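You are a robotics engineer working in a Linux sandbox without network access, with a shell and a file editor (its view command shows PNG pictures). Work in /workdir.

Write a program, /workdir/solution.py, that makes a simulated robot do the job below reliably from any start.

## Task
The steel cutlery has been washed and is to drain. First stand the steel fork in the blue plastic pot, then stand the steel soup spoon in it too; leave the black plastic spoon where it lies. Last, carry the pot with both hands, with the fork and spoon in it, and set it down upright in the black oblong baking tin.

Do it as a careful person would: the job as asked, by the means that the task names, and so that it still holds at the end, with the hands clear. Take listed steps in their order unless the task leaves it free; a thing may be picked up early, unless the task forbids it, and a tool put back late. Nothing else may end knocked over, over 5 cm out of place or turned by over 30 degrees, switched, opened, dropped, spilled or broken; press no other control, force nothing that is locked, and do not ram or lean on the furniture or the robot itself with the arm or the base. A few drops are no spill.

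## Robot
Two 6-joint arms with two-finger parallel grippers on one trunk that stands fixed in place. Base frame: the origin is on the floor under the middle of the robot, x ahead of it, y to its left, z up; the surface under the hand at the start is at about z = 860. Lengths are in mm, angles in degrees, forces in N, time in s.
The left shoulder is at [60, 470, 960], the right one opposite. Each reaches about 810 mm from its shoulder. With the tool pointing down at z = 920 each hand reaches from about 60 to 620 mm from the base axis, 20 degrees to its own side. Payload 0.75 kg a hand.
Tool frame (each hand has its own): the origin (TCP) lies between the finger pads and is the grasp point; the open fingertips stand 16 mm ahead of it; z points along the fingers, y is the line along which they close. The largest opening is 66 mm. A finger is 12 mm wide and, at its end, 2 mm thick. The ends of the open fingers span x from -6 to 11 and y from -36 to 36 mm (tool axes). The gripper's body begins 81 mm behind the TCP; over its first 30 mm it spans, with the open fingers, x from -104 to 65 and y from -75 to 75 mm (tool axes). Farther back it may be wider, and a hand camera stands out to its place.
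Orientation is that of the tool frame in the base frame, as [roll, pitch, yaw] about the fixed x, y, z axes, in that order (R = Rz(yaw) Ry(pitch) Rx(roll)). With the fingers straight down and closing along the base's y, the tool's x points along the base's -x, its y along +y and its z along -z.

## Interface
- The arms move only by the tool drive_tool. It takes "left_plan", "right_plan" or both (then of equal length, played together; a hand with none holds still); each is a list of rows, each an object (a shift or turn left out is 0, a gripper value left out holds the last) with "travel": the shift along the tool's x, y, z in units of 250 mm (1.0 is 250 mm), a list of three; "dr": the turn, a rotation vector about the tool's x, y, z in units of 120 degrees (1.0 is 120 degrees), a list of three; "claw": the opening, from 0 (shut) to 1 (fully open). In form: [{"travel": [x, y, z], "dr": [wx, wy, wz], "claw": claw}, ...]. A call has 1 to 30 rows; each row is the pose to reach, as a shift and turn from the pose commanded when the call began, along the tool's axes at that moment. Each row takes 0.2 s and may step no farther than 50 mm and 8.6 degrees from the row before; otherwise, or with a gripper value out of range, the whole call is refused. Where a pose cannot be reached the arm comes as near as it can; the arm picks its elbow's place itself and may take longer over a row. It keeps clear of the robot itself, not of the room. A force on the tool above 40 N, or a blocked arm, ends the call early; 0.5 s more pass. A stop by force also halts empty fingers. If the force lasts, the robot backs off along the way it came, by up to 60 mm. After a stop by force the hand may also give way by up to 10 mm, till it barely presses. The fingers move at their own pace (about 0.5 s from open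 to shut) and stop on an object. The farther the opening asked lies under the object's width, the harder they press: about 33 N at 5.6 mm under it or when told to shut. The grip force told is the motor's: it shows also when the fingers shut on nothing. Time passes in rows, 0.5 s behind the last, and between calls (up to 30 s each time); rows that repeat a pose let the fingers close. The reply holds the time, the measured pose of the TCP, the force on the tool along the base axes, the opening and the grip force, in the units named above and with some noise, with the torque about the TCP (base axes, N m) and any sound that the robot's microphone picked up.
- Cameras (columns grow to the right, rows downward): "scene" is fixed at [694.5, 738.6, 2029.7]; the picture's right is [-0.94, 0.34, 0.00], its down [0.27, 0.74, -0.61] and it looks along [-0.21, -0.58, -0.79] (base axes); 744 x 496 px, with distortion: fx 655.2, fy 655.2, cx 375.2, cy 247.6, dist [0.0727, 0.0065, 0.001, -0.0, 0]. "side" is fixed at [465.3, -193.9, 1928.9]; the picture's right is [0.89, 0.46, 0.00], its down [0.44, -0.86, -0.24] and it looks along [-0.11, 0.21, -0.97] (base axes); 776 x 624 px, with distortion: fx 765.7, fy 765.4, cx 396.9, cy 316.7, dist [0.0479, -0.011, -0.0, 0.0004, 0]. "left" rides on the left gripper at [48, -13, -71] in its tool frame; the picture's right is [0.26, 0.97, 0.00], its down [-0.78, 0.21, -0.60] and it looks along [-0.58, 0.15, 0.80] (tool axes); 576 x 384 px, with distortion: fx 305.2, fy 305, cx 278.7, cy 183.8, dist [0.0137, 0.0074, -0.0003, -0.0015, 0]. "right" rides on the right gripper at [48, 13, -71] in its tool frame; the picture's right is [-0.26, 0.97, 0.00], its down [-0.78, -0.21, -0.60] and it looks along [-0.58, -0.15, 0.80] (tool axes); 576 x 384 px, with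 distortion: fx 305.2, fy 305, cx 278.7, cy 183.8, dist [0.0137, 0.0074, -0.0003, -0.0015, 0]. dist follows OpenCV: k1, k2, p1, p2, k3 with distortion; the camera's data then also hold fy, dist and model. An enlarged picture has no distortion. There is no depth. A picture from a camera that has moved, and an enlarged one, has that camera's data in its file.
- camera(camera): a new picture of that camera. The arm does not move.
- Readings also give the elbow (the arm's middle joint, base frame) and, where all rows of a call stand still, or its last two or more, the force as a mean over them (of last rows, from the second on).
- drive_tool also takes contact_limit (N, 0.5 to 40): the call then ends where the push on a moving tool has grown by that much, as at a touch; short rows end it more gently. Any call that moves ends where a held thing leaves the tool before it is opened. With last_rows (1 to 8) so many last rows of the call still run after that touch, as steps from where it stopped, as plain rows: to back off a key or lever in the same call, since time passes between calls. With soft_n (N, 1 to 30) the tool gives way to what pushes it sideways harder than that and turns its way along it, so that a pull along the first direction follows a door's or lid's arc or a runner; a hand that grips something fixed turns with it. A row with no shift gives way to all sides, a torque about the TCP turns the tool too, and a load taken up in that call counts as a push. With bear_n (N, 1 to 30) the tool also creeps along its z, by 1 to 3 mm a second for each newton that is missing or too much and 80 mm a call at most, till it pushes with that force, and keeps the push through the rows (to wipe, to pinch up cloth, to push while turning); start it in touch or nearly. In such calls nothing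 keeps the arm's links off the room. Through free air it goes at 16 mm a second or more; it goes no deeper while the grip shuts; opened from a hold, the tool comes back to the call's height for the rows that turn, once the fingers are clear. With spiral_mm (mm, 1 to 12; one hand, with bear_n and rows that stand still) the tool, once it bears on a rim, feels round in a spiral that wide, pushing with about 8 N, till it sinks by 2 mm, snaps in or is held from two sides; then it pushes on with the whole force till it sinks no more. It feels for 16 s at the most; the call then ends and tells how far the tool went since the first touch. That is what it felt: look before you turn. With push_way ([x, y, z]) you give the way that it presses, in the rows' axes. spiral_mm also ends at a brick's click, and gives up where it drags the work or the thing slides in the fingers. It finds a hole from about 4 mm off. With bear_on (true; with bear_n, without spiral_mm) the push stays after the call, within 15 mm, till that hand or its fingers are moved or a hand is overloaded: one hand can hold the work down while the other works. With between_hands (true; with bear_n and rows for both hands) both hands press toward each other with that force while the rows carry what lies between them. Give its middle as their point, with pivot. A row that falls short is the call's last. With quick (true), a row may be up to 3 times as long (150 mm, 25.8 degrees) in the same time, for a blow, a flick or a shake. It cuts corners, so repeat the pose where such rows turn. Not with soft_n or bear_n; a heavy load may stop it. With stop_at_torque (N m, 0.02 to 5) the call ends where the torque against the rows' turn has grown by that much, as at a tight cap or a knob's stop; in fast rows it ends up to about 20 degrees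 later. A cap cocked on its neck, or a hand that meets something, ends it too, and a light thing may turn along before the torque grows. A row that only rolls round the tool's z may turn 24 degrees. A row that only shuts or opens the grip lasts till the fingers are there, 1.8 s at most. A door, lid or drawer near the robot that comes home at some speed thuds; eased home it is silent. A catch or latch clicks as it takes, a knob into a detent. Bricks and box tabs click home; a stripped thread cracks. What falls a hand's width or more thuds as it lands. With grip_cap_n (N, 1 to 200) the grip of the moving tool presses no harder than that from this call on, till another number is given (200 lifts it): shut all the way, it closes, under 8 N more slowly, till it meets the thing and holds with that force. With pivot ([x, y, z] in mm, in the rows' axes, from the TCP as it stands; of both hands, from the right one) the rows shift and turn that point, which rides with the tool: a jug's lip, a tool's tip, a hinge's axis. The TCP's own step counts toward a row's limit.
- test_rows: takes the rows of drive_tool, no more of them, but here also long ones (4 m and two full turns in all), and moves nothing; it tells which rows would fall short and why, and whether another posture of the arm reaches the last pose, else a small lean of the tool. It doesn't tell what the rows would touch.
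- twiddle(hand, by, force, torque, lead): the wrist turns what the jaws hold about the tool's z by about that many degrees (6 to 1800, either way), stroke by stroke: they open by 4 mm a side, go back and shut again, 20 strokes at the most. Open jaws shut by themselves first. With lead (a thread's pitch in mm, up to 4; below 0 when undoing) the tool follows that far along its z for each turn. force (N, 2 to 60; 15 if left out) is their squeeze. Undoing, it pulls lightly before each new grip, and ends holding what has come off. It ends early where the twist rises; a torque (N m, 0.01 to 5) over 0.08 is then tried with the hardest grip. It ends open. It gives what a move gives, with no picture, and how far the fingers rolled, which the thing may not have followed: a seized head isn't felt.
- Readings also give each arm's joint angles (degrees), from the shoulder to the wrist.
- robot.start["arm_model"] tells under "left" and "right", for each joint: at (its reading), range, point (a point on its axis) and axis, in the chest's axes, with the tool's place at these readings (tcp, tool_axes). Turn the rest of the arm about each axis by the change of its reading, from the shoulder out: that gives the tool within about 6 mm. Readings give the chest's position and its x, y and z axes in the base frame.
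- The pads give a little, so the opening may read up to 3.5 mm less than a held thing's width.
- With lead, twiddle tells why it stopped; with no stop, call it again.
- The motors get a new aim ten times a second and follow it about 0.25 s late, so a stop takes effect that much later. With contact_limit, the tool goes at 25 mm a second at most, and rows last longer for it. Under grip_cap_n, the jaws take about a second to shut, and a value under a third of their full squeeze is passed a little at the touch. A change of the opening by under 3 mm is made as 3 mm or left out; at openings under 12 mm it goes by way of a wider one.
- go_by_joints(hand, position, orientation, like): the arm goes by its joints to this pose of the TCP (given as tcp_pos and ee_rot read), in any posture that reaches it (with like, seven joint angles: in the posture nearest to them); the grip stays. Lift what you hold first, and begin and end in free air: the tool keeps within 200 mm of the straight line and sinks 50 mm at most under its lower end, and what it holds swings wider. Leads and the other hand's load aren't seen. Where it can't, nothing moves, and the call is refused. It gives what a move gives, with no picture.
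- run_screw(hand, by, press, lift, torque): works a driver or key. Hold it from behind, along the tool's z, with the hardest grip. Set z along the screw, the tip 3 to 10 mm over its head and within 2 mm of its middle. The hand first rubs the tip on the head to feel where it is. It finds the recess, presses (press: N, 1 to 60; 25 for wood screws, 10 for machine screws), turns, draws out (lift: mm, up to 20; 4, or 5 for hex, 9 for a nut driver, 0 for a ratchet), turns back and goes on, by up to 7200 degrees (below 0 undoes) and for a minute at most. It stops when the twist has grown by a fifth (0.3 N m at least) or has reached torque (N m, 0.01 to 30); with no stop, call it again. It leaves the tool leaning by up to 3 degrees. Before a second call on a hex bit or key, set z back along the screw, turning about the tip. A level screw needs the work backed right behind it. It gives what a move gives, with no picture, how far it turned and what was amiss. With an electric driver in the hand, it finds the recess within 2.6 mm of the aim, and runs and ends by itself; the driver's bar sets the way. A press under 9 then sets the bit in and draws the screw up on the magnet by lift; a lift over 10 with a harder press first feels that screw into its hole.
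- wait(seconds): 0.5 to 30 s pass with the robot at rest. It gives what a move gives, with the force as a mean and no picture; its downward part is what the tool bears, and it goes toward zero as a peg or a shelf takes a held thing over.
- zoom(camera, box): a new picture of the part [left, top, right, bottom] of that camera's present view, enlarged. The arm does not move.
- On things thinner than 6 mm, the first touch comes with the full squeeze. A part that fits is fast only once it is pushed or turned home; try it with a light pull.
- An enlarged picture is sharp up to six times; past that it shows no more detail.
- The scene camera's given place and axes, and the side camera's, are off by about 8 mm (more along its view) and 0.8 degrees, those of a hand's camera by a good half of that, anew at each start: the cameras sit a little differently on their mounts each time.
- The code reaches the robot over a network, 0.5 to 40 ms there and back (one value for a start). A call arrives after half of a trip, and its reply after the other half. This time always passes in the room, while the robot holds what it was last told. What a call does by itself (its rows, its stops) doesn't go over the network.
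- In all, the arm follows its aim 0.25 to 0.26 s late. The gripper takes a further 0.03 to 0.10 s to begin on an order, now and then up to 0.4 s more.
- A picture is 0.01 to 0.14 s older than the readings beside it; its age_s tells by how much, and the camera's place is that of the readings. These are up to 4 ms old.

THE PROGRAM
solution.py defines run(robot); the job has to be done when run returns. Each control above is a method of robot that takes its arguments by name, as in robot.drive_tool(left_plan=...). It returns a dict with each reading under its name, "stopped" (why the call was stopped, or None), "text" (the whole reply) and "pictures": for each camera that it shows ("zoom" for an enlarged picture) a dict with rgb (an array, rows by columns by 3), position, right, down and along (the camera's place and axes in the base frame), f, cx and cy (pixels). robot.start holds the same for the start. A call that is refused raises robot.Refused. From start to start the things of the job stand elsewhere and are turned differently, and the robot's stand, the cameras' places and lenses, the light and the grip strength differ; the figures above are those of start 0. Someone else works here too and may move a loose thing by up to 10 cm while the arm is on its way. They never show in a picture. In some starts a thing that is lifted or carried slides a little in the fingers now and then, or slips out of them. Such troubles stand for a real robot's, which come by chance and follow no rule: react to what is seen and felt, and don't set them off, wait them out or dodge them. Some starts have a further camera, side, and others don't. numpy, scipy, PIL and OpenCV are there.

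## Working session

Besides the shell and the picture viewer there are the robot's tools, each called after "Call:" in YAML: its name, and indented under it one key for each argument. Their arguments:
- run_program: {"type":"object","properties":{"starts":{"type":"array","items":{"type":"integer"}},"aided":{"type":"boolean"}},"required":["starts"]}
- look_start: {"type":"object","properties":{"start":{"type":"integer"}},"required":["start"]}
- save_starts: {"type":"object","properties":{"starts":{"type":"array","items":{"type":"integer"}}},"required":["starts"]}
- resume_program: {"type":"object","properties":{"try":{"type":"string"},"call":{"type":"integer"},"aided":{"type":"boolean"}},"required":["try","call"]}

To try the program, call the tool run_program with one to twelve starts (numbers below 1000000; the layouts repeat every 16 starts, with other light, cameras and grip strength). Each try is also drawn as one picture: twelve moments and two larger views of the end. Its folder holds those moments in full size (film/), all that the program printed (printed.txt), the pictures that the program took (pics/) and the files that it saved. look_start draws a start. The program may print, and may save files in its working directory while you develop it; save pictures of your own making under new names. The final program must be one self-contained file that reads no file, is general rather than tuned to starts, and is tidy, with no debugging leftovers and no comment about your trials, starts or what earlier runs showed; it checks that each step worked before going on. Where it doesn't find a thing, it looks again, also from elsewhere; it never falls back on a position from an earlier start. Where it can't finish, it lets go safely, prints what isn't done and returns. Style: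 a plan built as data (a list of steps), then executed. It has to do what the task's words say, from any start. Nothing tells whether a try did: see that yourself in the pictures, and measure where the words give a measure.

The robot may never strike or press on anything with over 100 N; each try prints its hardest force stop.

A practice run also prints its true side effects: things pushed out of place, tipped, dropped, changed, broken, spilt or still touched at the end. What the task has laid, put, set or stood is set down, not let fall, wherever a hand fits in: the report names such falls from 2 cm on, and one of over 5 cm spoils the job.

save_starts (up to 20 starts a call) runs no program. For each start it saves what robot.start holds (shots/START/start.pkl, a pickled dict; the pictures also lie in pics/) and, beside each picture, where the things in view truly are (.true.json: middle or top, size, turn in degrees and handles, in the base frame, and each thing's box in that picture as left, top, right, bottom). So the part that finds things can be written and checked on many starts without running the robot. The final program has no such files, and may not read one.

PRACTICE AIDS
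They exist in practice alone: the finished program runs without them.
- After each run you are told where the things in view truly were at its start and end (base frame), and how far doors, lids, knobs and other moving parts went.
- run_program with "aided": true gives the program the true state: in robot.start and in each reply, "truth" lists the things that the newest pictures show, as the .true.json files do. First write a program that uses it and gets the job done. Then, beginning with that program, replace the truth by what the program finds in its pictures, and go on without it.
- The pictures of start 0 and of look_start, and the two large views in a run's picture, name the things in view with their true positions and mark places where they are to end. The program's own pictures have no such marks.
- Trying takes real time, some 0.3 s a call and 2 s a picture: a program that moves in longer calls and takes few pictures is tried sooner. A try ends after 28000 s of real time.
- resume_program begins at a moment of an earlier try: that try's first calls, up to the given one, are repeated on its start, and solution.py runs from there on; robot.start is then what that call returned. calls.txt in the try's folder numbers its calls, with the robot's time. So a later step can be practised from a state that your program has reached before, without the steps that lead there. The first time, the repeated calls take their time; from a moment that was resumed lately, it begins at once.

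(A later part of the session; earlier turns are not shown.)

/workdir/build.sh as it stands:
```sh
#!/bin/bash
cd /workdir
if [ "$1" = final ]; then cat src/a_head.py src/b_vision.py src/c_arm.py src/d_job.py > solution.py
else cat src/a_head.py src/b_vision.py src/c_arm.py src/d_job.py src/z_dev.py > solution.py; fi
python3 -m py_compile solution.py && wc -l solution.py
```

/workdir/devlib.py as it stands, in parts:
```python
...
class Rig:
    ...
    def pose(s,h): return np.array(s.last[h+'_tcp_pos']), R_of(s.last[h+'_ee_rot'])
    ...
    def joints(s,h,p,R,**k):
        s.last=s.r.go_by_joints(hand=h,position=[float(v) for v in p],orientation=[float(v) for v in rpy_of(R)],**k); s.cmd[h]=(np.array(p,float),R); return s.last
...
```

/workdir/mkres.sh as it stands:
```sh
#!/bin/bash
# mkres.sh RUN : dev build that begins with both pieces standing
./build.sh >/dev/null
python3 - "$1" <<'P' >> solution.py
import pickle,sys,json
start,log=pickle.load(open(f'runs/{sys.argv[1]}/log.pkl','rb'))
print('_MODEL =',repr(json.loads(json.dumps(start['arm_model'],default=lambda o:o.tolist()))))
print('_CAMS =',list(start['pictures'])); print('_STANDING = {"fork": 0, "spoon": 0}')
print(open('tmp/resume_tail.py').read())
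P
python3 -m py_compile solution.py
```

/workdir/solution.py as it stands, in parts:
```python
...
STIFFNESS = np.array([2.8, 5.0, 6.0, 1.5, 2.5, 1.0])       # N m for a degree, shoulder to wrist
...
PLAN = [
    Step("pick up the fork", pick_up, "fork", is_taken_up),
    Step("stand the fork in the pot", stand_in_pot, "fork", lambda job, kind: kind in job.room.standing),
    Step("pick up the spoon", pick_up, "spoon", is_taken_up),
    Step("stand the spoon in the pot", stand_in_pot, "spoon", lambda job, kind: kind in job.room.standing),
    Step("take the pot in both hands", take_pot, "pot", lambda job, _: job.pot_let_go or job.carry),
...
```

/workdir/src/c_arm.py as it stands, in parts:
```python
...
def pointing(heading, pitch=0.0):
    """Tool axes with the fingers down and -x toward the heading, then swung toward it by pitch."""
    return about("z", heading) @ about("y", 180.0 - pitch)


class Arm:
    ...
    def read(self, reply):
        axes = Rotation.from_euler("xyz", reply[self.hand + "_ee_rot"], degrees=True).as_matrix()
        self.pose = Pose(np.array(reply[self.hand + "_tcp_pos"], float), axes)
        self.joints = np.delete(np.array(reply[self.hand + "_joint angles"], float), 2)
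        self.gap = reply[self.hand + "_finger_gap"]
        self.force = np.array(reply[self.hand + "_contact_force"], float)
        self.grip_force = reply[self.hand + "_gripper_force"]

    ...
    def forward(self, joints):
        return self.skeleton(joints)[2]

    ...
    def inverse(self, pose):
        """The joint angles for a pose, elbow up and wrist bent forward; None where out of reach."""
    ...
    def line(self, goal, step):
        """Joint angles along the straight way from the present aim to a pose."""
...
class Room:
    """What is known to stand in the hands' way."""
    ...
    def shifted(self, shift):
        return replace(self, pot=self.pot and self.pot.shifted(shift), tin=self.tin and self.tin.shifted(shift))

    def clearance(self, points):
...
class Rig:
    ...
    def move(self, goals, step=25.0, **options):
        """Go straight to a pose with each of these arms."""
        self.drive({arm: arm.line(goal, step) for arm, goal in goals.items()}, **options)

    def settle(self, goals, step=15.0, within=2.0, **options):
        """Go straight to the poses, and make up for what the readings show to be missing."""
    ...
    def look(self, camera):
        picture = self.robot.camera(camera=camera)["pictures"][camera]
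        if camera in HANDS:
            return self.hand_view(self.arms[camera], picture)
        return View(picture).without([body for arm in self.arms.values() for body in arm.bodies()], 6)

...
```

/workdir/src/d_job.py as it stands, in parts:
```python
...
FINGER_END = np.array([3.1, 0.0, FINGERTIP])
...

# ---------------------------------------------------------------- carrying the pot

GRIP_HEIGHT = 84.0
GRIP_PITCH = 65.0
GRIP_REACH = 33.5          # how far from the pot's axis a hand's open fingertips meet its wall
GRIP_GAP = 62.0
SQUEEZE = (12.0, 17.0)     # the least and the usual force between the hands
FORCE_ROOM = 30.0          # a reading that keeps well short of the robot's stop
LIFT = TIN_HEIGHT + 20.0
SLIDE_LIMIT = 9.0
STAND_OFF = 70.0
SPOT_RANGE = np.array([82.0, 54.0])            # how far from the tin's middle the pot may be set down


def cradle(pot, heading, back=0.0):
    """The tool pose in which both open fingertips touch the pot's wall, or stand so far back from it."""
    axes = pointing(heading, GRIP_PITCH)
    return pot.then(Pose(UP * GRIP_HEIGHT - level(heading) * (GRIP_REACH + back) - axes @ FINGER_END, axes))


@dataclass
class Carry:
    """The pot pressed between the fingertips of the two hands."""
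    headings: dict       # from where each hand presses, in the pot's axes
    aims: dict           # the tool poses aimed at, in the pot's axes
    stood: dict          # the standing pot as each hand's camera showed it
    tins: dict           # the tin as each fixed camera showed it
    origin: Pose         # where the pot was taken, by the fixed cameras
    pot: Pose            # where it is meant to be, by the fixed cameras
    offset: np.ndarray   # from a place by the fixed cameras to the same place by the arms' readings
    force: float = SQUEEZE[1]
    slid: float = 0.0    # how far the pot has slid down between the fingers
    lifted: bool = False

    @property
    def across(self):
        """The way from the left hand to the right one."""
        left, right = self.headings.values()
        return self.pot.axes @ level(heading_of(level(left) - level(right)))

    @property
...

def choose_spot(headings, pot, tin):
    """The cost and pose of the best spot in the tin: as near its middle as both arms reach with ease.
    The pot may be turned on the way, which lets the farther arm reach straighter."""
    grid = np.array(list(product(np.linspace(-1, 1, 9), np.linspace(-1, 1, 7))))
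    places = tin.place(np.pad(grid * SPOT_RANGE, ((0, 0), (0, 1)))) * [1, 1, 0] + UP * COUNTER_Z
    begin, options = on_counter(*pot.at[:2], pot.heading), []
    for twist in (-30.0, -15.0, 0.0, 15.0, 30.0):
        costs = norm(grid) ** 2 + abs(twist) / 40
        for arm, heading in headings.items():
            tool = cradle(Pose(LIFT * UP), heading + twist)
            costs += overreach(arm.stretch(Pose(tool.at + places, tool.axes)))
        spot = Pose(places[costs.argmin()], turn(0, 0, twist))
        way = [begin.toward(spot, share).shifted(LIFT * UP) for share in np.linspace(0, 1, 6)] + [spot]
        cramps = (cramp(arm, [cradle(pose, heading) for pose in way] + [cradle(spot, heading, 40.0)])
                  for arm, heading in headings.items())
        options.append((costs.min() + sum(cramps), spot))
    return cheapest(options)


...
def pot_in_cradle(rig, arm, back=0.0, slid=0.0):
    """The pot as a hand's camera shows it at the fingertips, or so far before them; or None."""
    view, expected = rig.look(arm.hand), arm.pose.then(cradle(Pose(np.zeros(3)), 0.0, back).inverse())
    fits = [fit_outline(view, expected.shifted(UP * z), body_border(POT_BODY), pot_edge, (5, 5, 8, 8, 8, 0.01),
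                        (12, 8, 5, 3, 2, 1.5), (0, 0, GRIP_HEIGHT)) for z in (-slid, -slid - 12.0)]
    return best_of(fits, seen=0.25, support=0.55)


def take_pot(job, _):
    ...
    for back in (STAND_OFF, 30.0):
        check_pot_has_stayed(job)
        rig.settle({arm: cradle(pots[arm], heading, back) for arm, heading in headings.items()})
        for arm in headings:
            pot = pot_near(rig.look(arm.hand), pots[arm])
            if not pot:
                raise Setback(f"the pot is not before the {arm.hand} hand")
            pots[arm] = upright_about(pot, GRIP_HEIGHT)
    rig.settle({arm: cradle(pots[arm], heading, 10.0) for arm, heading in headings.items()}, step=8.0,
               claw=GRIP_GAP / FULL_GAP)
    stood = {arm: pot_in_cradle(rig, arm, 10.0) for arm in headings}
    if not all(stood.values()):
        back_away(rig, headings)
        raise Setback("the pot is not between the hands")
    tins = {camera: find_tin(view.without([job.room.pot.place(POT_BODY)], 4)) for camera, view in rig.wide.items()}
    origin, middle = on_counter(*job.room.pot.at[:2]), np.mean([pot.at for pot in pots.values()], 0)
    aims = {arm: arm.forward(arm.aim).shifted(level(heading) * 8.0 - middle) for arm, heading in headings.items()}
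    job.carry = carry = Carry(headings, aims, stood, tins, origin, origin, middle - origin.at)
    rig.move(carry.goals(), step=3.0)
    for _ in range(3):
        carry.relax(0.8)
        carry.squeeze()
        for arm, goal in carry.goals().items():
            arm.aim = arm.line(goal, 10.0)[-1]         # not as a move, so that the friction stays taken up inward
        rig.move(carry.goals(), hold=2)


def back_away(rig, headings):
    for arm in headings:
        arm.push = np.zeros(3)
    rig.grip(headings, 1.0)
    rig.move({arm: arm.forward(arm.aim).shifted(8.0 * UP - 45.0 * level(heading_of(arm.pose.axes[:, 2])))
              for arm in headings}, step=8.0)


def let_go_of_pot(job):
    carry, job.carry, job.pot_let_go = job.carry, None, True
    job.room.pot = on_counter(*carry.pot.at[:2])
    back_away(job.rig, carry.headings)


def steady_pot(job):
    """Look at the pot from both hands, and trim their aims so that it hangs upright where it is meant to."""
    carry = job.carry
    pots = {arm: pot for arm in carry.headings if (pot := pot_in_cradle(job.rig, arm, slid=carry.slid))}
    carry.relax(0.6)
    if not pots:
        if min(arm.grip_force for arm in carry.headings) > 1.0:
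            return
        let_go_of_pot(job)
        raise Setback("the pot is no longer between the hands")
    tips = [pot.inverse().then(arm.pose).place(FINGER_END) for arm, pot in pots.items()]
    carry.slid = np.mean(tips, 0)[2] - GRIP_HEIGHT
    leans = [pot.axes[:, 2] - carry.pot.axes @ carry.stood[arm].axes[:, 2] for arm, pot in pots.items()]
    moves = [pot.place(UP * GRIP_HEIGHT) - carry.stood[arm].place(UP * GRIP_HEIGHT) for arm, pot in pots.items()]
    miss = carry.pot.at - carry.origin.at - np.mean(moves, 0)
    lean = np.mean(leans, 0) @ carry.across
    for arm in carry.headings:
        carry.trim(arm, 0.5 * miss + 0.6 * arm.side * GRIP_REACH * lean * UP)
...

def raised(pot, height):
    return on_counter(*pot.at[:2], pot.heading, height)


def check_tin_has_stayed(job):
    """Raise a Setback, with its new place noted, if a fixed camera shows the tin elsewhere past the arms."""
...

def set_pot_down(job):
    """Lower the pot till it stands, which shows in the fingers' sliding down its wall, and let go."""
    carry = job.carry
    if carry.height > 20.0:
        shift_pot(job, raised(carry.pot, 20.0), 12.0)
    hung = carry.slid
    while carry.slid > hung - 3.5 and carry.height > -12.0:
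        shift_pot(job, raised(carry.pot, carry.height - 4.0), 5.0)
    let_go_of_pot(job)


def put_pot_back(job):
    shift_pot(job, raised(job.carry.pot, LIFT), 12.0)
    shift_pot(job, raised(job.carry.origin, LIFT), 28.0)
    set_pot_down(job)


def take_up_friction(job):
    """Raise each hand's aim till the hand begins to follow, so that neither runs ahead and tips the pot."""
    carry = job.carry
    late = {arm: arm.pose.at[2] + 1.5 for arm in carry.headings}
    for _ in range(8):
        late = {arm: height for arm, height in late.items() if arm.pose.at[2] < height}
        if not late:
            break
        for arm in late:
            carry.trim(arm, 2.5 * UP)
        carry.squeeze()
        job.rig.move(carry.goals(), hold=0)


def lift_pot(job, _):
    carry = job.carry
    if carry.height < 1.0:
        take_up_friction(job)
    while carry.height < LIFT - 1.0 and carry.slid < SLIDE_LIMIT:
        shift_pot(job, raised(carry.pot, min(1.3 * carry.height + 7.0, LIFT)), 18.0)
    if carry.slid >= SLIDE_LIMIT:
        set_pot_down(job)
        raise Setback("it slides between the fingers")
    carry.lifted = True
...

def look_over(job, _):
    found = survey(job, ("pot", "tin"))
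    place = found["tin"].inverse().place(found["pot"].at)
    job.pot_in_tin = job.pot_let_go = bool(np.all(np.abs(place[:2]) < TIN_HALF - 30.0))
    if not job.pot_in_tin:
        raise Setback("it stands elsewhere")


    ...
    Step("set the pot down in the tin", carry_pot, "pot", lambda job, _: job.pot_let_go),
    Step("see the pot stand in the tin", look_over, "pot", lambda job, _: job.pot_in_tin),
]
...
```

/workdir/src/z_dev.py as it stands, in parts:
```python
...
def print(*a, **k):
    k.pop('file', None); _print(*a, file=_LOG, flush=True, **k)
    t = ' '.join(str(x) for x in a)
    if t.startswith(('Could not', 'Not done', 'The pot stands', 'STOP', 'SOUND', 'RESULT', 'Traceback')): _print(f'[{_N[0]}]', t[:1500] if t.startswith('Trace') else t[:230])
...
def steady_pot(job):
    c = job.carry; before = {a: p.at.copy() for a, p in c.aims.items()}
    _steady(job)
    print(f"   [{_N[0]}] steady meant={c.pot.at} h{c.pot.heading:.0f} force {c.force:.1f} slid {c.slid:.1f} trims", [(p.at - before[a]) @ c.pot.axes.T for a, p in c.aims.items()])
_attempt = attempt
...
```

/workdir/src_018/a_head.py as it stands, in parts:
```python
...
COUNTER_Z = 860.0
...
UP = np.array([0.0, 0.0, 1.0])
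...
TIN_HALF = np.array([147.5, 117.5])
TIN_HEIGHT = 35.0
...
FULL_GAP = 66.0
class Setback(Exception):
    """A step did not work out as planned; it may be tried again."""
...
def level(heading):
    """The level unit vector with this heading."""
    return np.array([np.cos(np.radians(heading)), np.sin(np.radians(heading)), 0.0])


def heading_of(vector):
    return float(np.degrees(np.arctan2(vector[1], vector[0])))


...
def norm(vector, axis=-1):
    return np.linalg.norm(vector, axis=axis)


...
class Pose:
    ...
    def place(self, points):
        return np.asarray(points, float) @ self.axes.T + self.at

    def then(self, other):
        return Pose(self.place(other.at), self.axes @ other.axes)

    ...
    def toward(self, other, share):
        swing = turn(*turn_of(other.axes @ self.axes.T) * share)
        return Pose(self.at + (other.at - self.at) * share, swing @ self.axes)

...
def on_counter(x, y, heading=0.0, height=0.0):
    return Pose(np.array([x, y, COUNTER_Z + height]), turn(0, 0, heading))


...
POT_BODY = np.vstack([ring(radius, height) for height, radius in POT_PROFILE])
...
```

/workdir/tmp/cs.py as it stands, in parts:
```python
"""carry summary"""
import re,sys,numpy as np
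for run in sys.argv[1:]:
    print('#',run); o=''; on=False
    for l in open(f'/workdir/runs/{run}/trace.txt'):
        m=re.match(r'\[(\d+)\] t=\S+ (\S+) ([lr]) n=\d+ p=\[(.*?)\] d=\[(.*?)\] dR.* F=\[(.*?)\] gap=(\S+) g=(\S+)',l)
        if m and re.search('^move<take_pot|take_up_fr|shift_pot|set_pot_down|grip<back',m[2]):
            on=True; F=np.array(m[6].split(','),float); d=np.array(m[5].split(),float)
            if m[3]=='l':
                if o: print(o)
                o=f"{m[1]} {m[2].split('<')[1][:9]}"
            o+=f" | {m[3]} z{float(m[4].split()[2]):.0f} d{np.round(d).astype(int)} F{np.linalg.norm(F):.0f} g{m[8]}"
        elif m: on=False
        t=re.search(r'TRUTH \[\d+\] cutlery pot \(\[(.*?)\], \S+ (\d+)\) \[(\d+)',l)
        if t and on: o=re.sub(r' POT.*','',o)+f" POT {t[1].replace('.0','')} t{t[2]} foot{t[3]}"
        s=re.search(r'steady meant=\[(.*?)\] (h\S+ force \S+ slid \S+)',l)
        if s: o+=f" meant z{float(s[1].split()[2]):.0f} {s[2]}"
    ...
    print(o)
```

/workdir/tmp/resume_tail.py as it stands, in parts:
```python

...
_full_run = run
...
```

```bash
cd /workdir && cp -r src src_023 && python3 - <<'P'
s=open('src/d_job.py').read()
a=s.index('# ---------------------------------------------------------------- carrying the pot')
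b=s.index('def choose_spot(')
s=s[:a]+'''# ---------------------------------------------------------------- carrying the pot

GRIP_HEIGHT = 85.0
GRIP_PITCH = 72.0
GRIP_REACH = 33.5          # how far from the pot's axis a hand's open fingertips meet its wall
SQUEEZE = 12.0             # with less the pot slides; with much more it see-saws between the soft arms
LIFT = TIN_HEIGHT + 20.0
SLIDE_LIMIT = 10.0
STAND_OFF = 70.0
SPOT_RANGE = np.array([82.0, 54.0])            # how far from the tin's middle the pot may be set down


def cradle(pot, heading, back=0.0):
    """The tool pose in which both open fingertips touch the pot's wall, or stand so far back from it."""
    axes = pointing(heading, GRIP_PITCH)
    return pot.then(Pose(UP * GRIP_HEIGHT - level(heading) * (GRIP_REACH + back) - axes @ FINGER_END, axes))


@dataclass
class Carry:
    """The pot pressed between the fingertips of the two hands."""
    headings: dict       # from where each hand presses, in the pot's axes
    aims: dict           # the tool poses aimed at, in the pot's axes
    stood: dict          # the standing pot as each hand's camera showed it
    tins: dict           # the tin as each fixed camera showed it
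    origin: Pose         # where the pot was taken, by the fixed cameras
    pot: Pose            # where it is meant to be, by the fixed cameras
    offset: np.ndarray   # from a place by the fixed cameras to the same place by the arms' readings
    slid: float = 0.0    # how far the pot has slid down between the fingers
    above: float = 0.0   # how far it was last seen above where it is meant to be
    lifted: bool = False

    @property
    def across(self):
        """The way from the left hand to the right one."""
        left, right = self.headings.values()
        return self.pot.axes @ level(heading_of(level(left) - level(right)))

    @property
    def height(self):
        return self.pot.at[2] - COUNTER_Z

    def goals(self):
        return {arm: self.pot.shifted(self.offset).then(aim) for arm, aim in self.aims.items()}

    def misses(self):
        return np.array([arm.pose.at - goal.at for arm, goal in self.goals().items()])

    def trim(self, arm, shift):
        self.aims[arm] = self.aims[arm].shifted(np.clip(shift, -7.0, 7.0) @ self.pot.axes)

    def squeeze(self):
        for arm in self.headings:
            arm.push = -arm.side * SQUEEZE * self.across

    def relax(self, share):
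        """Let the aims follow the hands where the pot holds them apart, so that only the squeeze bears on it."""
        left, right = self.misses()
        for arm in self.headings:
            self.trim(arm, share / 2 * arm.side * (right - left) * [1, 1, 0])


'''+s[b:]
s=s.replace('''    rig.settle({arm: cradle(pots[arm], heading, 10.0) for arm, heading in headings.items()}, step=8.0,
               claw=GRIP_GAP / FULL_GAP)
''','''    rig.settle({arm: cradle(pots[arm], heading, 10.0) for arm, heading in headings.items()}, step=8.0)
''')
a=s.index('    rig.move(carry.goals(), step=3.0)\n    for _ in range(3):')
b=s.index('def raised(')
s=s[:a]+'''    rig.move(carry.goals(), step=3.0)
    for _ in range(3):
        carry.relax(0.8)
        press_in_place(job)


def press_in_place(job):
    carry = job.carry
    carry.squeeze()
    for arm, goal in carry.goals().items():
        arm.aim = arm.line(goal, 10.0)[-1]             # not as a move, so that the friction stays taken up
    job.rig.move(carry.goals(), hold=2)


def back_away(rig, arms):
    for arm in arms:
        arm.aim, arm.push = arm.joints, np.zeros(3)
    for back, up in ((16.0, 0.0), (30.0, 20.0)):
        rig.move({arm: arm.forward(arm.aim).shifted(up * UP - back * level(heading_of(arm.pose.axes[:, 2])))
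                  for arm in arms}, step=8.0, hold=0)


def let_go_of_pot(job):
    carry, job.carry, job.pot_let_go = job.carry, None, True
    job.room.pot = on_counter(*carry.pot.at[:2])
    back_away(job.rig, carry.headings)


def steady_pot(job):
    """Look at the pot from both hands, and trim their aims so that it hangs upright where it is meant to."""
    carry = job.carry
    pots = {arm: pot for arm in carry.headings if (pot := pot_in_cradle(job.rig, arm, slid=carry.slid))}
    left, right = carry.misses()
    if not pots and (left - right) @ carry.across > 10.0:
        let_go_of_pot(job)
        raise Setback("the pot is no longer between the hands")
    carry.relax(0.6)
    if not pots:
        return
    tips = [pot.inverse().then(arm.pose).place(FINGER_END) for arm, pot in pots.items()]
    leans = [pot.axes[:, 2] - carry.pot.axes @ carry.stood[arm].axes[:, 2] for arm, pot in pots.items()]
    moves = [pot.place(UP * GRIP_HEIGHT) - carry.stood[arm].place(UP * GRIP_HEIGHT) for arm, pot in pots.items()]
    miss = carry.origin.at + np.mean(moves, 0) - carry.pot.at
    lean = np.mean(leans, 0) @ carry.across
    carry.slid, carry.above = np.mean(tips, 0)[2] - GRIP_HEIGHT, miss[2]
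    for arm in carry.headings:
        carry.trim(arm, 0.45 * arm.side * GRIP_REACH * lean * UP - 0.5 * miss)


def shift_pot(job, pose, step):
    """One short move with the pot, and a look.  A stop ends the squeeze, so that is taken up again at once."""
    carry = job.carry
    carry.pot = pose
    carry.squeeze()
    try:
        job.rig.move(carry.goals(), step=step, hold=0)
    except Setback:
        carry.pot = pose.shifted(carry.misses().mean(0))
        carry.relax(1.0)
        press_in_place(job)
        raise
    finally:
        steady_pot(job)


def move_pot(job, goal, stride, heedful=False):
    """Carry the pot straight to a pose.  If heedful, set it down should it slide while it is over the counter."""
    carry, begin = job.carry, job.carry.pot
    count = int(max(norm(goal.at - begin.at) / stride, abs(goal.heading - begin.heading) / 6.0)) + 1
    for share in np.linspace(0, 1, count + 1)[1:]:
        shift_pot(job, begin.toward(goal, share), stride / 4)
        beside_tin = Room(tin=job.room.tin).clearance(raised(carry.pot, 0.0).place(POT_BODY)).min() > 12.0
        if heedful and carry.slid > SLIDE_LIMIT and beside_tin:
            set_pot_down(job)
            raise Setback("it slides between the fingers")


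'''+s[b:]
a=s.index('def set_pot_down(')
b=s.index('def look_over(')
s=s[:a]+'''def set_pot_down(job):
    """Lower the pot till it is seen not to follow any more, and let go."""
    carry = job.carry
    if carry.height > 20.0:
        move_pot(job, raised(carry.pot, 20.0), 12.0)
    while carry.height > -12.0:
        shift_pot(job, raised(carry.pot, carry.height - 4.0), 2.0)
        if carry.height < 8.0 and carry.above > 5.0:
            break
    let_go_of_pot(job)


def put_pot_back(job):
    move_pot(job, raised(job.carry.pot, LIFT), 12.0)
    move_pot(job, raised(job.carry.origin, LIFT), 28.0)
    set_pot_down(job)


def take_up_friction(job):
    """Raise each hand's aim till the hand begins to follow, so that neither runs ahead and tips the pot."""
    carry = job.carry
    late = {arm: arm.pose.at[2] + 1.5 for arm in carry.headings}
    for _ in range(8):
        late = {arm: height for arm, height in late.items() if arm.pose.at[2] < height}
        if not late:
            break
        for arm in late:
            carry.trim(arm, 2.5 * UP)
        carry.squeeze()
        job.rig.move(carry.goals(), hold=0)


def lift_pot(job, _):
    carry = job.carry
    if carry.height < 1.0:
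        take_up_friction(job)
    while carry.height < LIFT - 1.0:
        move_pot(job, raised(carry.pot, min(1.3 * carry.height + 7.0, LIFT)), 18.0, heedful=True)
    carry.lifted = True


def is_within(pot, tin, margin):
    return bool(np.all(np.abs(tin.inverse().place(pot.at)[:2]) < TIN_HALF - margin))


def carry_pot(job, _):
    """Carry the pot over the tin, unless it has got there before a setback, and lower it."""
    carry = job.carry
    if not is_within(carry.pot, job.room.tin, 58.0):
        spot = choose_spot(carry.headings, carry.pot, job.room.tin)[1]
        if not spot:
            put_pot_back(job)
            raise Setback("the tin is out of reach with this hold on the pot")
        if carry.height < LIFT - 6.0:
            move_pot(job, raised(carry.pot, LIFT), 14.0)
        move_pot(job, raised(spot, LIFT), 28.0, heedful=True)
    for height in (TIN_HEIGHT + 5.0, 20.0):
        check_tin_has_stayed(job)
        if carry.height > height + 1.0:
            move_pot(job, raised(carry.pot, height), 12.0)
    check_tin_has_stayed(job)
    set_pot_down(job)


'''+s[b:]
s=s.replace('''    place = found["tin"].inverse().place(found["pot"].at)
    job.pot_in_tin = job.pot_let_go = bool(np.all(np.abs(place[:2]) < TIN_HALF - 30.0))
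''','''    job.pot_in_tin = job.pot_let_go = is_within(found["pot"], found["tin"], 30.0)
''')
s=s.replace('lambda job, _: job.pot_in_tin),','lambda job, _: job.pot_in_tin, tries=6),')
open('src/d_job.py','w').write(s)
z=open('src/z_dev.py').read()
z=z.replace("force {c.force:.1f} slid","force {c.above:.1f} slid")
open('src/z_dev.py','w').write(z)
P
grep -n "take the pot in both" runs/023_start7/trace.txt runs/023_start40/trace.txt runs/023_start3/trace.txt runs/015_start12/trace.txt runs/023_start23/trace.txt -A1 | cut -c1-150 | grep -v "^--" | head -30; ./mkres.sh 023_start7
```

```text
runs/023_start7/trace.txt:185:== take the pot in both hands
runs/023_start7/trace.txt-186-   [155] best_of find_pot 1.00/0.97 [] -> <[358.5  50.8 859.9] h0 t0.1>
runs/023_start40/trace.txt:180:== take the pot in both hands
runs/023_start40/trace.txt-181-   [154] best_of find_pot 1.00/0.96 [] -> <[391.9  60.2 859.9] h-0 t0.0>
runs/023_start40/trace.txt:470:== take the pot in both hands
runs/023_start40/trace.txt-471-   [290] best_of find_pot 1.00/0.43 [] -> None
runs/023_start40/trace.txt:503:Could not take the pot in both hands: the pot is not before the left hand.
runs/023_start40/trace.txt:504:== take the pot in both hands
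runs/023_start40/trace.txt-505-[316] t=454.8 move<rise<park l n=7 p=[ 515.5  204.  1058.9] d=[-0.2  1.6 -1.1] dR=[ 0.3 -0.1 -0.2] F=[-0.9, -1.0, -7.8]
runs/023_start40/trace.txt:537:Could not take the pot in both hands: cannot find the pot.
runs/023_start40/trace.txt:538:== take the pot in both hands
runs/023_start40/trace.txt-539-   [347] best_of find_pot 1.00/0.44 [] -> None
runs/023_start40/trace.txt:571:Could not take the pot in both hands: the pot is not before the left hand.
runs/023_start40/trace.txt:572:== take the pot in both hands
runs/023_start40/trace.txt-573-[373] t=593.4 move<rise<park l n=7 p=[ 516.3  203.2 1058.4] d=[ 1.6  1.  -1.6] dR=[ 0.2 -0.3  0.2] F=[0.0, -1.2, -7.5] 
runs/023_start40/trace.txt:613:Could not take the pot in both hands: the pot is not before the left hand.
runs/023_start40/trace.txt:614:== take the pot in both hands
runs/023_start40/trace.txt-615-[409] t=683.9 move<rise<park l n=7 p=[ 470.8  193.7 1058.4] d=[-2.3 -0.1 -1.6] dR=[ 0.1 -0.3 -0.2] F=[0.3, -2.0, -8.4] 
runs/023_start40/trace.txt:655:Could not take the pot in both hands: the pot is not before the left hand.
runs/023_start40/trace.txt:656:== take the pot in both hands
runs/023_start40/trace.txt-657-[445] t=774.4 move<rise<park l n=7 p=[ 515.7  202.1 1058.9] d=[ 0.5  0.9 -1.1] dR=[ 0.4 -0.3  0.2] F=[0.7, -0.1, -8.0] 
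runs/023_start40/trace.txt:689:Could not take the pot in both hands: cannot find the pot.
runs/023_start40/trace.txt:690:== take the pot in both hands
runs/023_start40/trace.txt-691-   [476] best_of find_pot 1.00/0.44 [] -> None
runs/023_start40/trace.txt:717:Could not take the pot in both hands: cannot find the pot.
runs/023_start40/trace.txt:718:== take the pot in both hands
runs/023_start40/trace.txt-719-   [498] best_of find_pot 1.00/0.38 [] -> None
runs/023_start40/trace.txt:751:Could not take the pot in both hands: the pot is not before the left hand.
runs/023_start40/trace.txt:752:== take the pot in both hands
runs/023_start40/trace.txt-753-[524] t=964.3 move<rise<park l n=7 p=[ 474.5  198.  1058.4] d=[-0.6  2.8 -1.6] dR=[ 0.5 -0.4  0.3] F=[-0.1, -1.2, -7.3]
```

```bash
cd /workdir && python3 - <<'P'
s=open('src/d_job.py').read()
s=s.replace('''    left, right = carry.misses()
    if not pots and (left - right) @ carry.across > 10.0:
        let_go_of_pot(job)
        raise Setback("the pot is no longer between the hands")
    carry.relax(0.6)
    if not pots:
        return
''','''    if not pots:
        left, right = carry.misses()
        if (left - right) @ carry.across < 7.0:
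            return
        let_go_of_pot(job)
        raise Setback("the pot is no longer between the hands")
    carry.relax(0.6)
''')
open('src/d_job.py','w').write(s)
P
./mkres.sh 023_start7; for r in 023_start7 023_start40 023_start3 023_start23 015_start12; do echo $r $(grep -B1 -m1 "== take the pot" runs/$r/trace.txt | head -1 | cut -c1-40); done
```

```text
023_start7 [153] new_over_rim [] -> 4480.12
023_start40 [152] new_over_rim [] -> 2030.72
023_start3 [173] new_over_rim [] -> 1141.23
023_start23 [174] new_over_rim [] -> 1161.17
015_start12 [145] survey [] -> {pot: <[387.3 181
```

Call:
resume_program:
  try: "023_start7"
  call: 153
  aided: true

```text
start 7: the program ran to its end; ended at 342 s after 115 calls; force stops 0; side effects: none; picture: runs/024_start7/film.png
truly, at the start (base frame, mm): fork middle [281.0, 168.0, 863.0], turned -171.0 degrees; cutlery pot middle [353.0, 50.0, 918.0], turned -90.0 degrees; soup spoon middle [319.0, -172.0, 863.0], turned -15.0 degrees; pie tin middle [596.0, 170.0, 877.0], turned -67.0 degrees; salad spoon middle [323.0, 350.0, 863.0], turned -90.0 degrees
truly, at the end (base frame, mm): fork middle [578.0, 112.0, 945.0], turned 170.0 degrees; cutlery pot middle [557.0, 111.0, 922.0], turned -83.0 degrees; soup spoon middle [578.0, 100.0, 948.0], turned -172.0 degrees; pie tin middle [596.0, 170.0, 877.0], turned -67.0 degrees; salad spoon middle [323.0, 350.0, 863.0], turned -90.0 degrees
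truly, parts that move: utensil drawer slides from 0 (shut) to 351 (open) mm: 0 at the start, 0 to 0 on the way, 0 at the end; towel drawer slides from 0 (shut) to 351 (open) mm: 0 at the start, 0 to 0 on the way, 0 at the end; cutlery drawer slides from 0 (shut) to 351 (open) mm: 0 at the start, 0 to 0 on the way, 0 at the end
[110] The pot stands in the tin with the fork and the spoon in it.
```

```bash
cd /workdir && python3 tmp/cs.py 024_start7 | cut -c1-180; grep -c "pot_in_cradle" runs/024_start7/trace.txt; grep "pot_in_cradle" runs/024_start7/trace.txt | cut -c1-100 | awk 'NR%5==0'; grep "gap=" runs/024_start7/trace.txt | grep shift_pot | sed 's/.*gap=/gap=/' | head -8
```

```text
# 024_start7
24 take_pot | l z954 d[ 0  1 -1] F14 g0.0 | r z935 d[-1  0  1] F13 g0.1
28 take_up_f | l z956 d[ 0 -2 -1] F16 g0.3 | r z937 d[2 0 1] F14 g0.3
29 take_up_f | l z960 d[-1 -2 -1] F14 g0.4 | r z937 d[ 1  0 -2] F15 g0.3
30 take_up_f | l z960 d[-2 -2  0] F13 g0.3 | r z937 d[ 1  0 -4] F17 g0.1
31 take_up_f | l z961 d[-2 -3  1] F12 g0.2 | r z938 d[ 1  0 -6] F15 g0.5
32 take_up_f | l z962 d[-2 -3  2] F11 g0.1 | r z938 d[ 1  0 -8] F18 g0.1
33 shift_pot | l z969 d[-3 -3  2] F13 g0.2 | r z945 d[ 0 -1 -9] F16 g0.1 POT 351, 48, 929 t7 foot866 meant z867 h0 force 4.5 slid 0.9
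36 shift_pot | l z976 d[-1 -2  4] F9 g0.3 | r z952 d[  1  -1 -10] F19 g0.0 POT 353, 51, 936 t6 foot873 meant z876 h0 force 2.7 slid 0.9
39 shift_pot | l z985 d[-1 -1  4] F12 g0.0 | r z962 d[  0  -1 -12] F20 g0.7 POT 351, 53, 946 t6 foot883 meant z888 h0 force 0.2 slid 0.8
42 shift_pot | l z997 d[-1 -1  3] F13 g0.1 | r z976 d[  1  -2 -15] F20 g0.1 POT 351, 53, 959 t5 foot896 meant z903 h0 force -2.0 slid 0.7
45 shift_pot | l z1008 d[-2  0  2] F11 g0.3 | r z993 d[  1  -2 -12] F18 g0.2 POT 349, 51, 973 t2 foot913 meant z915 h0 force 0.6 slid 0.8
48 shift_pot | l z1003 d[-1 -2 -2] F19 g0.2 | r z1002 d[ 1 -2 -3] F26 g0.2 POT 374, 52, 975 t11 foot907 meant z915 h0 force 3.0 slid 1.3
51 shift_pot | l z1003 d[-3 -1 -3] F19 g0.7 | r z1000 d[-1 -1 -2] F23 g0.1 POT 398, 63, 974 t8 foot908 meant z915 h0 force 2.0 slid 1.1
54 shift_pot | l z1004 d[-2 -2 -3] F21 g0.2 | r z997 d[ 0 -1 -1] F24 g0.4 POT 426, 72, 973 t5 foot910 meant z915 h0 force 1.2 slid 0.9
57 shift_pot | l z1004 d[-3  0 -3] F20 g0.1 | r z996 d[ 0  0 -2] F25 g0.2 POT 452, 83, 972 t3 foot911 meant z915 h0 force 0.4 slid 0.8
60 shift_pot | l z1004 d[-2 -1 -3] F21 g0.1 | r z995 d[-1 -1 -2] F27 g0.4 POT 478, 90, 972 t2 foot912 meant z915 h0 force 0.5 slid 0.4
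63 shift_pot | l z1005 d[-2 -2 -1] F21 g0.1 | r z994 d[ 0 -1 -4] F29 g0.1 POT 505, 100, 971 t6 foot908 meant z915 h0 force 0.6 slid -0.2
66 shift_pot | l z1004 d[-1 -2  0] F23 g0.2 | r z991 d[ 0  0 -7] F31 g0.1 POT 531, 109, 969 t7 foot905 meant z915 h0 force -1.5 slid -0.3
69 shift_pot | l z1004 d[-2 -2  1] F22 g0.4 | r z992 d[-1  0 -9] F32 g0.2 POT 556, 118, 969 t9 foot904 meant z915 h0 force -0.1 slid -1.1
73 shift_pot | l z997 d[ 0 -2  4] F14 g0.5 | r z986 d[  1  -1 -10] F8 g0.4 POT 558, 116, 962 t7 foot898 meant z908 h0 force 0.2 slid -0.7
76 shift_pot | l z987 d[ 0 -1  4] F15 g0.1 | r z980 d[  2  -1 -11] F14 g0.3 POT 557, 114, 953 t5 foot891
80 shift_pot | l z972 d[1 0 0] F12 g0.0 | r z977 d[ 2 -2 -5] F13 g0.1 POT 555, 108, 946 t10 foot878 meant z890 h0 force 2.0 slid -0.7
83 shift_pot | l z961 d[ 0  0 -2] F12 g0.3 | r z971 d[ 1 -1  1] F9 g0.2 POT 553, 107, 938 t14 foot867 meant z880 h0 force 2.9 slid 0.3
87 shift_pot | l z954 d[ 0  0 -5] F12 g0.1 | r z965 d[0 0 2] F12 g0.3 POT 553, 107, 932 t14 foot860 meant z876 h0 force 0.9 slid -0.1
90 shift_pot | l z952 d[ 0  1 -5] F14 g0.4 | r z960 d[0 0 4] F22 g0.3 POT 554, 109, 928 t12 foot859 meant z872 h0 force 1.0 slid -0.2
93 shift_pot | l z952 d[ 1  1 -2] F24 g0.4 | r z958 d[ 1  1 10] F11 g0.3 POT 555, 110, 928 t11 foot859 meant z868 h0 force 4.7 slid -0.4
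96 shift_pot | l z952 d[1 1 2] F15 g0.0 | r z955 d[ 0  1 14] F15 g0.1 POT 555, 110, 927 t9 foot860 meant z864 h0 force 7.2 slid -0.4
44
   [37] best_of pot_in_cradle 0.35/0.95 0.35/0.93 [] -> <[339.6  48.4 878.5] h-90 t4.1>
   [44] best_of pot_in_cradle 0.35/0.80 0.31/0.45 [] -> <[343.3  50.2 886.8] h70 t8.3>
   [52] best_of pot_in_cradle 0.39/0.86 0.39/0.84 [] -> <[382.1  49.  916.2] h-90 t10.9>
   [59] best_of pot_in_cradle 0.33/0.91 0.31/0.45 [] -> <[450.3  75.9 902.8] h70 t7.4>
   [67] best_of pot_in_cradle 0.36/0.95 0.36/0.96 [] -> <[517.2 105.3 908.2] h-90 t7.0>
   [75] best_of pot_in_cradle 0.35/0.82 0.29/0.45 [] -> <[561.2 119.  899.3] h70 t8.7>
   [84] best_of pot_in_cradle 0.42/0.84 0.42/0.85 [] -> <[535.9  87.1 880.5] h-89 t16.1>
   [92] best_of pot_in_cradle 0.32/0.84 0.32/0.84 [] -> <[556.1  98.5 863.9] h70 t11.2>
gap=66.0 g=0.2
gap=66.0 g=0.1
gap=66.0 g=0.3
gap=66.0 g=0.0
gap=66.0 g=0.0
gap=66.0 g=0.7
gap=66.0 g=0.1
gap=66.0 g=0.1
```

View /workdir/runs/024_start7/film.png

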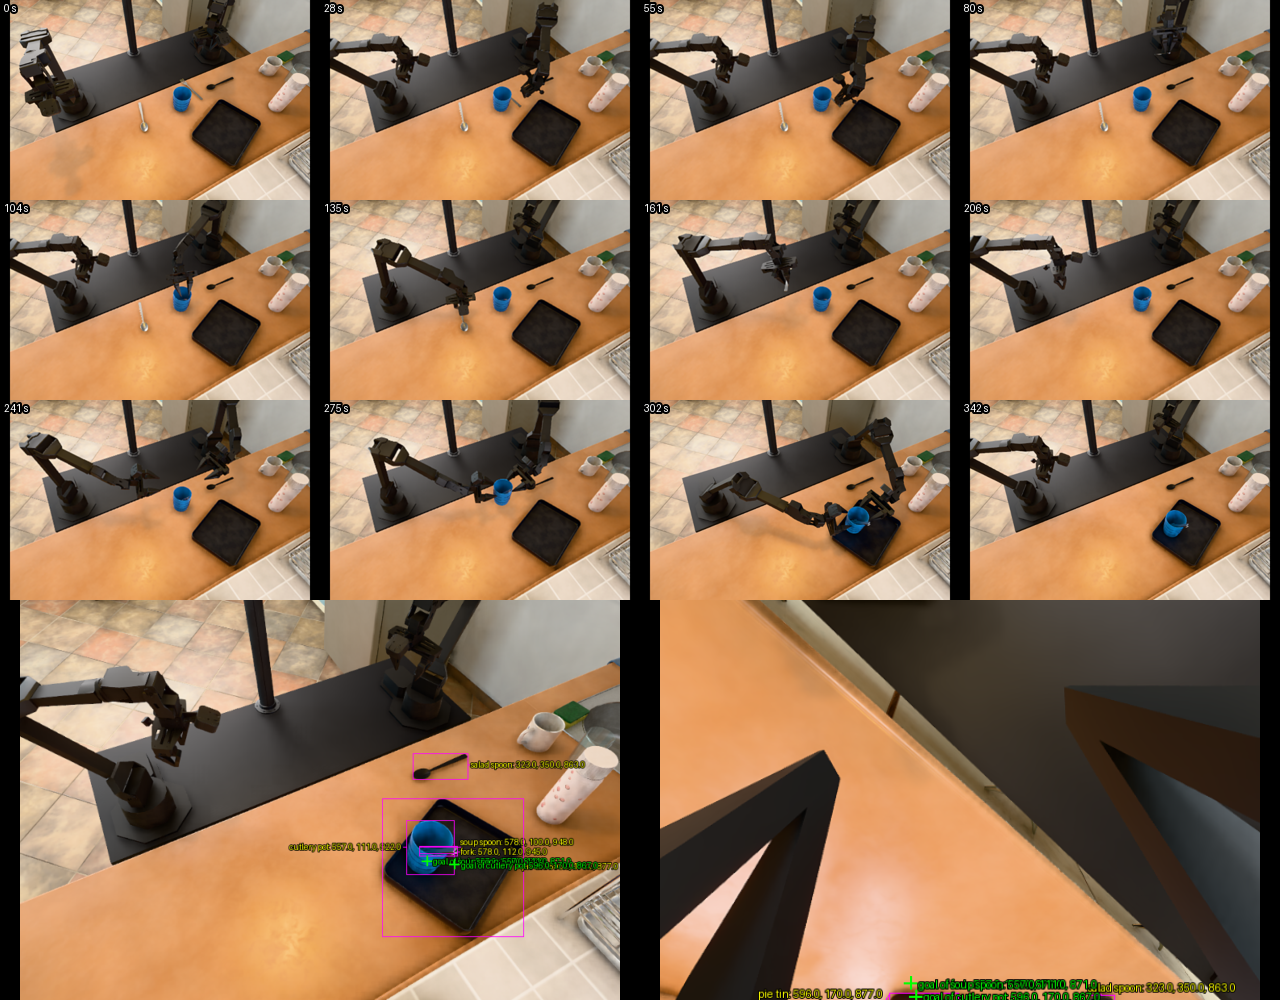

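```bash
cd /workdir && cat > tmp/mini.py <<'P'
import numpy as np, itertools
def sim(rng,I,P,steps,F=12,far=True):
    ks=np.array([.72,.5]) if far else np.array([1.2,.8]); kr=np.array([1.35,1.05]) if far else np.array([1.6,1.4])
    fm=np.array([9.,13.]) if far else np.array([6.,8.]); f=fm*rng.uniform(.75,1.15,2)
    Ft=F*rng.uniform(.8,1.25)
    sense=-np.ones(2); aim=np.zeros(2); bias=.92*fm-f+rng.normal(0,2,2)*0
    s=np.zeros(2); c=s+f*sense; off=c-(aim+.92*fm*sense)+rng.normal(0,2.5,2); d=rng.normal(0,5); s[0]+=d/2; s[1]-=d/2
    out=[]; last=None; trim=np.zeros(2); q=0
    for dz,prog in steps:      # dz: common vertical step, prog: shoulder progress (down) that does not move the hand
        move=dz+trim; off+=rng.normal(0,.5,2)
        n=8
        for k in range(n):
            aim=aim+move/n; sense=np.clip(sense+(move-prog)/n/.8,-1,1); s=s+prog/n
            c=aim+.92*fm*sense+off
            for it in range(40):
                g=Ft*(np.clip(d,-20,20)-1.2*(d-np.clip(d,-20,20)))/66*np.array([1,-1])
                t=c-s+g/ks
                s=s+.5*(t-np.clip(t,-f,f))
                z=s+g/kr; d=d+.7*(z[0]-z[1]-d)
        m=d+rng.normal(0,1.0); out.append(d)
        u=I*m+(P*(m-last) if last is not None else 0); last=m
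        trim=np.clip(np.array([-u/2,u/2]),-7,7)
    return np.degrees(np.array(out)/66)
H=[(0,np.array([10.,25.]))]*8
for name,steps in (('h28 d12',H+[(-8,0)]*2+[(-10,0)]*2+[(-4,0)]*4),('h14 d5',[(0,np.array([5.,12.]))]*16+[(-5,0)]*10),('h14 d3',[(0,np.array([5.,12.]))]*16+[(-3,0)]*16)):
  for F in (12,10):
    o=f'{name} F{F}: '
    for I,P in ((.45,0),(.25,0),(.2,.3),(.3,.3),(.2,.6),(.35,.6),(.2,.9)):
        rng=np.random.default_rng(0); R=np.array([sim(rng,I,P,steps,F) for _ in range(24)])
        nh=sum(1 for s in steps if s[0]==0)
        o+=f'| I{I} P{P} {np.sqrt((R[:,:nh]**2).mean()):4.1f} {np.sqrt((R[:,nh:]**2).mean()):4.1f} '
    print(o,flush=True)
P
python3 tmp/mini.py
```

```text
h28 d12 F12: | I0.45 P0 14.8 11.2 | I0.25 P0 12.5 10.2 | I0.2 P0.3 14.3 12.5 | I0.3 P0.3 14.7 12.4 | I0.2 P0.6 14.5 15.3 | I0.35 P0.6 14.3 15.7 | I0.2 P0.9 14.7 15.9 
h28 d12 F10: | I0.45 P0  9.1  6.4 | I0.25 P0  7.9  5.8 | I0.2 P0.3 11.0  8.8 | I0.3 P0.3 11.8  9.3 | I0.2 P0.6 13.0 14.3 | I0.35 P0.6 13.2 14.3 | I0.2 P0.9 13.2 14.8 
h14 d5 F12: | I0.45 P0 12.7 11.3 | I0.25 P0 12.4 11.4 | I0.2 P0.3 12.5 12.6 | I0.3 P0.3 13.2 14.4 | I0.2 P0.6 14.9 19.0 | I0.35 P0.6 15.0 19.2 | I0.2 P0.9 15.3 19.3 
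h14 d5 F10: | I0.45 P0  8.5  6.6 | I0.25 P0  7.5  6.2 | I0.2 P0.3  7.8  5.3 | I0.3 P0.3  9.1  7.3 | I0.2 P0.6 13.5 17.5 | I0.35 P0.6 13.9 17.7 | I0.2 P0.9 14.4 17.7 
h14 d3 F12: | I0.45 P0 12.2 12.5 | I0.25 P0 12.1  8.6 | I0.2 P0.3 11.5 12.4 | I0.3 P0.3 12.4 13.2 | I0.2 P0.6 14.6 19.0 | I0.35 P0.6 14.5 18.5 | I0.2 P0.9 14.8 19.0 
h14 d3 F10: | I0.45 P0  7.0  3.9 | I0.25 P0  5.8  3.7 | I0.2 P0.3  8.0  8.1 | I0.3 P0.3  8.6  9.9 | I0.2 P0.6 13.2 17.1 | I0.35 P0.6 13.2 17.2 | I0.2 P0.9 13.6 17.0 
```

```bash
cd /workdir && cat > tmp/exp_sq.py <<'P'

def waist_squeeze(carry):
    rows, rhs = [], []
    for arm in carry.headings:
        cmd = arm.inverse(arm.command)
        torque = STIFFNESS[0] * (cmd[0] - arm.joints[0] - 0.13 * arm.sense[0]) * arm.side
        lever = np.cross(UP, arm.pose.place(FINGER_END) - arm.shoulder)[:2] / 1000
        rows.append(lever * -arm.side); rhs.append(torque)
    f = np.linalg.solve(rows, rhs)
    return f @ carry.across[:2], f @ np.cross(UP, carry.across)[:2]
def lift_pot(job, _):
    global SQUEEZE
    carry = job.carry
    take_up_friction(job)
    for h in (7, 16, 22): move_pot(job, raised(carry.pot, h), 18.0)
    for SQUEEZE in (12, 10, 8, 7, 6, 5, 4, 3, 2):
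        for dx in (12, -12):
            shift_pot(job, carry.pot.shifted([dx, 0, 0]), 3.0)
            print('RESULT', SQUEEZE, dx, np.array(waist_squeeze(carry)), f'slid {carry.slid:.1f}', [a.force for a in carry.headings])
        if carry.slid > 10: break
    set_pot_down(job)
    job.pot_in_tin = True
PLAN[5] = replace(PLAN[5], act=lift_pot)
P
./mkres.sh 023_start7; cat tmp/exp_sq.py >> solution.py
```

```text
(no output)
```

Call:
resume_program:
  try: "023_start7"
  call: 153
  aided: true

```text
start 7: the program ran to its end; ended at 359 s after 136 calls; force stops 0; side effects: none; picture: runs/025_start7/film.png
truly, at the start (base frame, mm): fork middle [281.0, 168.0, 863.0], turned -171.0 degrees; cutlery pot middle [353.0, 50.0, 918.0], turned -90.0 degrees; soup spoon middle [319.0, -172.0, 863.0], turned -15.0 degrees; pie tin middle [596.0, 170.0, 877.0], turned -67.0 degrees; salad spoon middle [323.0, 350.0, 863.0], turned -90.0 degrees
truly, at the end (base frame, mm): fork middle [374.0, 55.0, 941.0], turned 172.0 degrees; cutlery pot middle [354.0, 52.0, 918.0], turned -81.0 degrees; soup spoon middle [375.0, 42.0, 944.0], turned -170.0 degrees; pie tin middle [596.0, 170.0, 877.0], turned -67.0 degrees; salad spoon middle [323.0, 350.0, 863.0], turned -90.0 degrees
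truly, parts that move: utensil drawer slides from 0 (shut) to 351 (open) mm: 0 at the start, 0 to 0 on the way, 0 at the end; cutlery drawer slides from 0 (shut) to 351 (open) mm: 0 at the start, 0 to 0 on the way, 0 at the end
[45] RESULT 12 12 [11.1  1. ] slid -0.9 [array([-11. ,  15. ,   2.3]), array([-10.7, -22.9,   1.3])]
[48] RESULT 12 -12 [12.6 -0.2] slid -1.3 [array([16.4,  5.1, -7. ]), array([ 9.5,  4. , -6.7])]
[51] RESULT 10 12 [8.8 0.1] slid -1.5 [array([-11.3,  14.1,   0.9]), array([-10.3, -19.4,   1.2])]
[54] RESULT 10 -12 [10.3 -0.1] slid -1.4 [array([16.3,  2.6, -7.1]), array([ 9.6,  5.3, -6.7])]
[57] RESULT 8 12 [ 6.2 -0.7] slid -1.3 [array([-10.1,  13.3,   0.9]), array([-10.7, -19.3,   2.4])]
[60] RESULT 8 -12 [7.8 0.2] slid -1.6 [array([14.1, -0.7, -6.1]), array([ 9.8,  9.1, -9.2])]
[63] RESULT 7 12 [6.1 0.6] slid -1.0 [array([-11.8,  10.8,   1.6]), array([ -9.9, -19.5,   0.3])]
[66] RESULT 7 -12 [ 8.1 -0.2] slid -0.8 [array([13.9,  0.6, -5.6]), array([ 10.1,   7.2, -10.2])]
[69] RESULT 6 12 [ 5.1 -0.1] slid -0.9 [array([-11.2,  11. ,   1.3]), array([ -9.9, -18.2,   0.5])]
[72] RESULT 6 -12 [7. 0.] slid -0.7 [array([14.6, -1. , -6.5]), array([ 7.2,  8.7, -7. ])]
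[75] RESULT 5 12 [4.5 0.3] slid -0.6 [array([-11.8,  10.3,   1.8]), array([ -9.8, -16.2,   1.1])]
[78] RESULT 5 -12 [6.1 0.6] slid -0.6 [array([15.2, -2.2, -6.4]), array([ 8.2,  8.9, -8.2])]
[81] RESULT 4 12 [ 1.7 -0.5] slid -0.1 [array([-11.4,   7.1,   1. ]), array([ -9.4, -12.1,   2.4])]
[84] RESULT 4 -12 [4.5 0.4] slid 0.1 [array([14.6, -1.8, -6.7]), array([10.5, 10.5, -8.6])]
[87] RESULT 3 12 [1.7 0.1] slid 0.8 [array([-12. ,   7.6,   1.8]), array([ -9.4, -11.6,   3.2])]
[90] RESULT 3 -12 [ 5.3 -0.1] slid 1.2 [array([14.1, -3.7, -7.4]), array([ 8.7, 10.1, -9.5])]
[93] RESULT 2 12 [2.  0.6] slid 12.9 [array([-13. ,   8.4,   0.7]), array([ -8.9, -14. ,   1.3])]
[96] RESULT 2 -12 [3.2 1. ] slid 13.5 [array([14.1, -2.4, -7.8]), array([10.6, 10.2, -9.1])]
[131] The pot stands in the tin with the fork and the spoon in it.
```

```bash
cd /workdir && sed -i 's/^SQUEEZE = 12.0             # with less the pot slides; with much more it see-saws between the soft arms/SQUEEZE = 8.5              # ample for the pot'"'"'s weight; much more would make it see-saw between the soft arms/' src/d_job.py && grep -n "^SQUEEZE" src/d_job.py && ./mkres.sh 023_start7
```

```text
487:SQUEEZE = 8.5              # ample for the pot's weight; much more would make it see-saw between the soft arms
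```

Call:
resume_program:
  try: "023_start7"
  call: 153
  aided: true

```text
start 7: the program ran to its end; ended at 337 s after 119 calls; force stops 0; side effects: none; picture: runs/026_start7/film.png
truly, at the start (base frame, mm): fork middle [281.0, 168.0, 863.0], turned -171.0 degrees; cutlery pot middle [353.0, 50.0, 918.0], turned -90.0 degrees; soup spoon middle [319.0, -172.0, 863.0], turned -15.0 degrees; pie tin middle [596.0, 170.0, 877.0], turned -67.0 degrees; salad spoon middle [323.0, 350.0, 863.0], turned -90.0 degrees
truly, at the end (base frame, mm): fork middle [580.0, 113.0, 945.0], turned 165.0 degrees; cutlery pot middle [559.0, 113.0, 922.0], turned -88.0 degrees; soup spoon middle [579.0, 101.0, 948.0], turned -176.0 degrees; pie tin middle [596.0, 170.0, 877.0], turned -67.0 degrees; salad spoon middle [323.0, 350.0, 863.0], turned -90.0 degrees
truly, parts that move: utensil drawer slides from 0 (shut) to 351 (open) mm: 0 at the start, 0 to 0 on the way, 0 at the end; cutlery drawer slides from 0 (shut) to 351 (open) mm: 0 at the start, 0 to 0 on the way, 0 at the end
[114] The pot stands in the tin with the fork and the spoon in it.
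```

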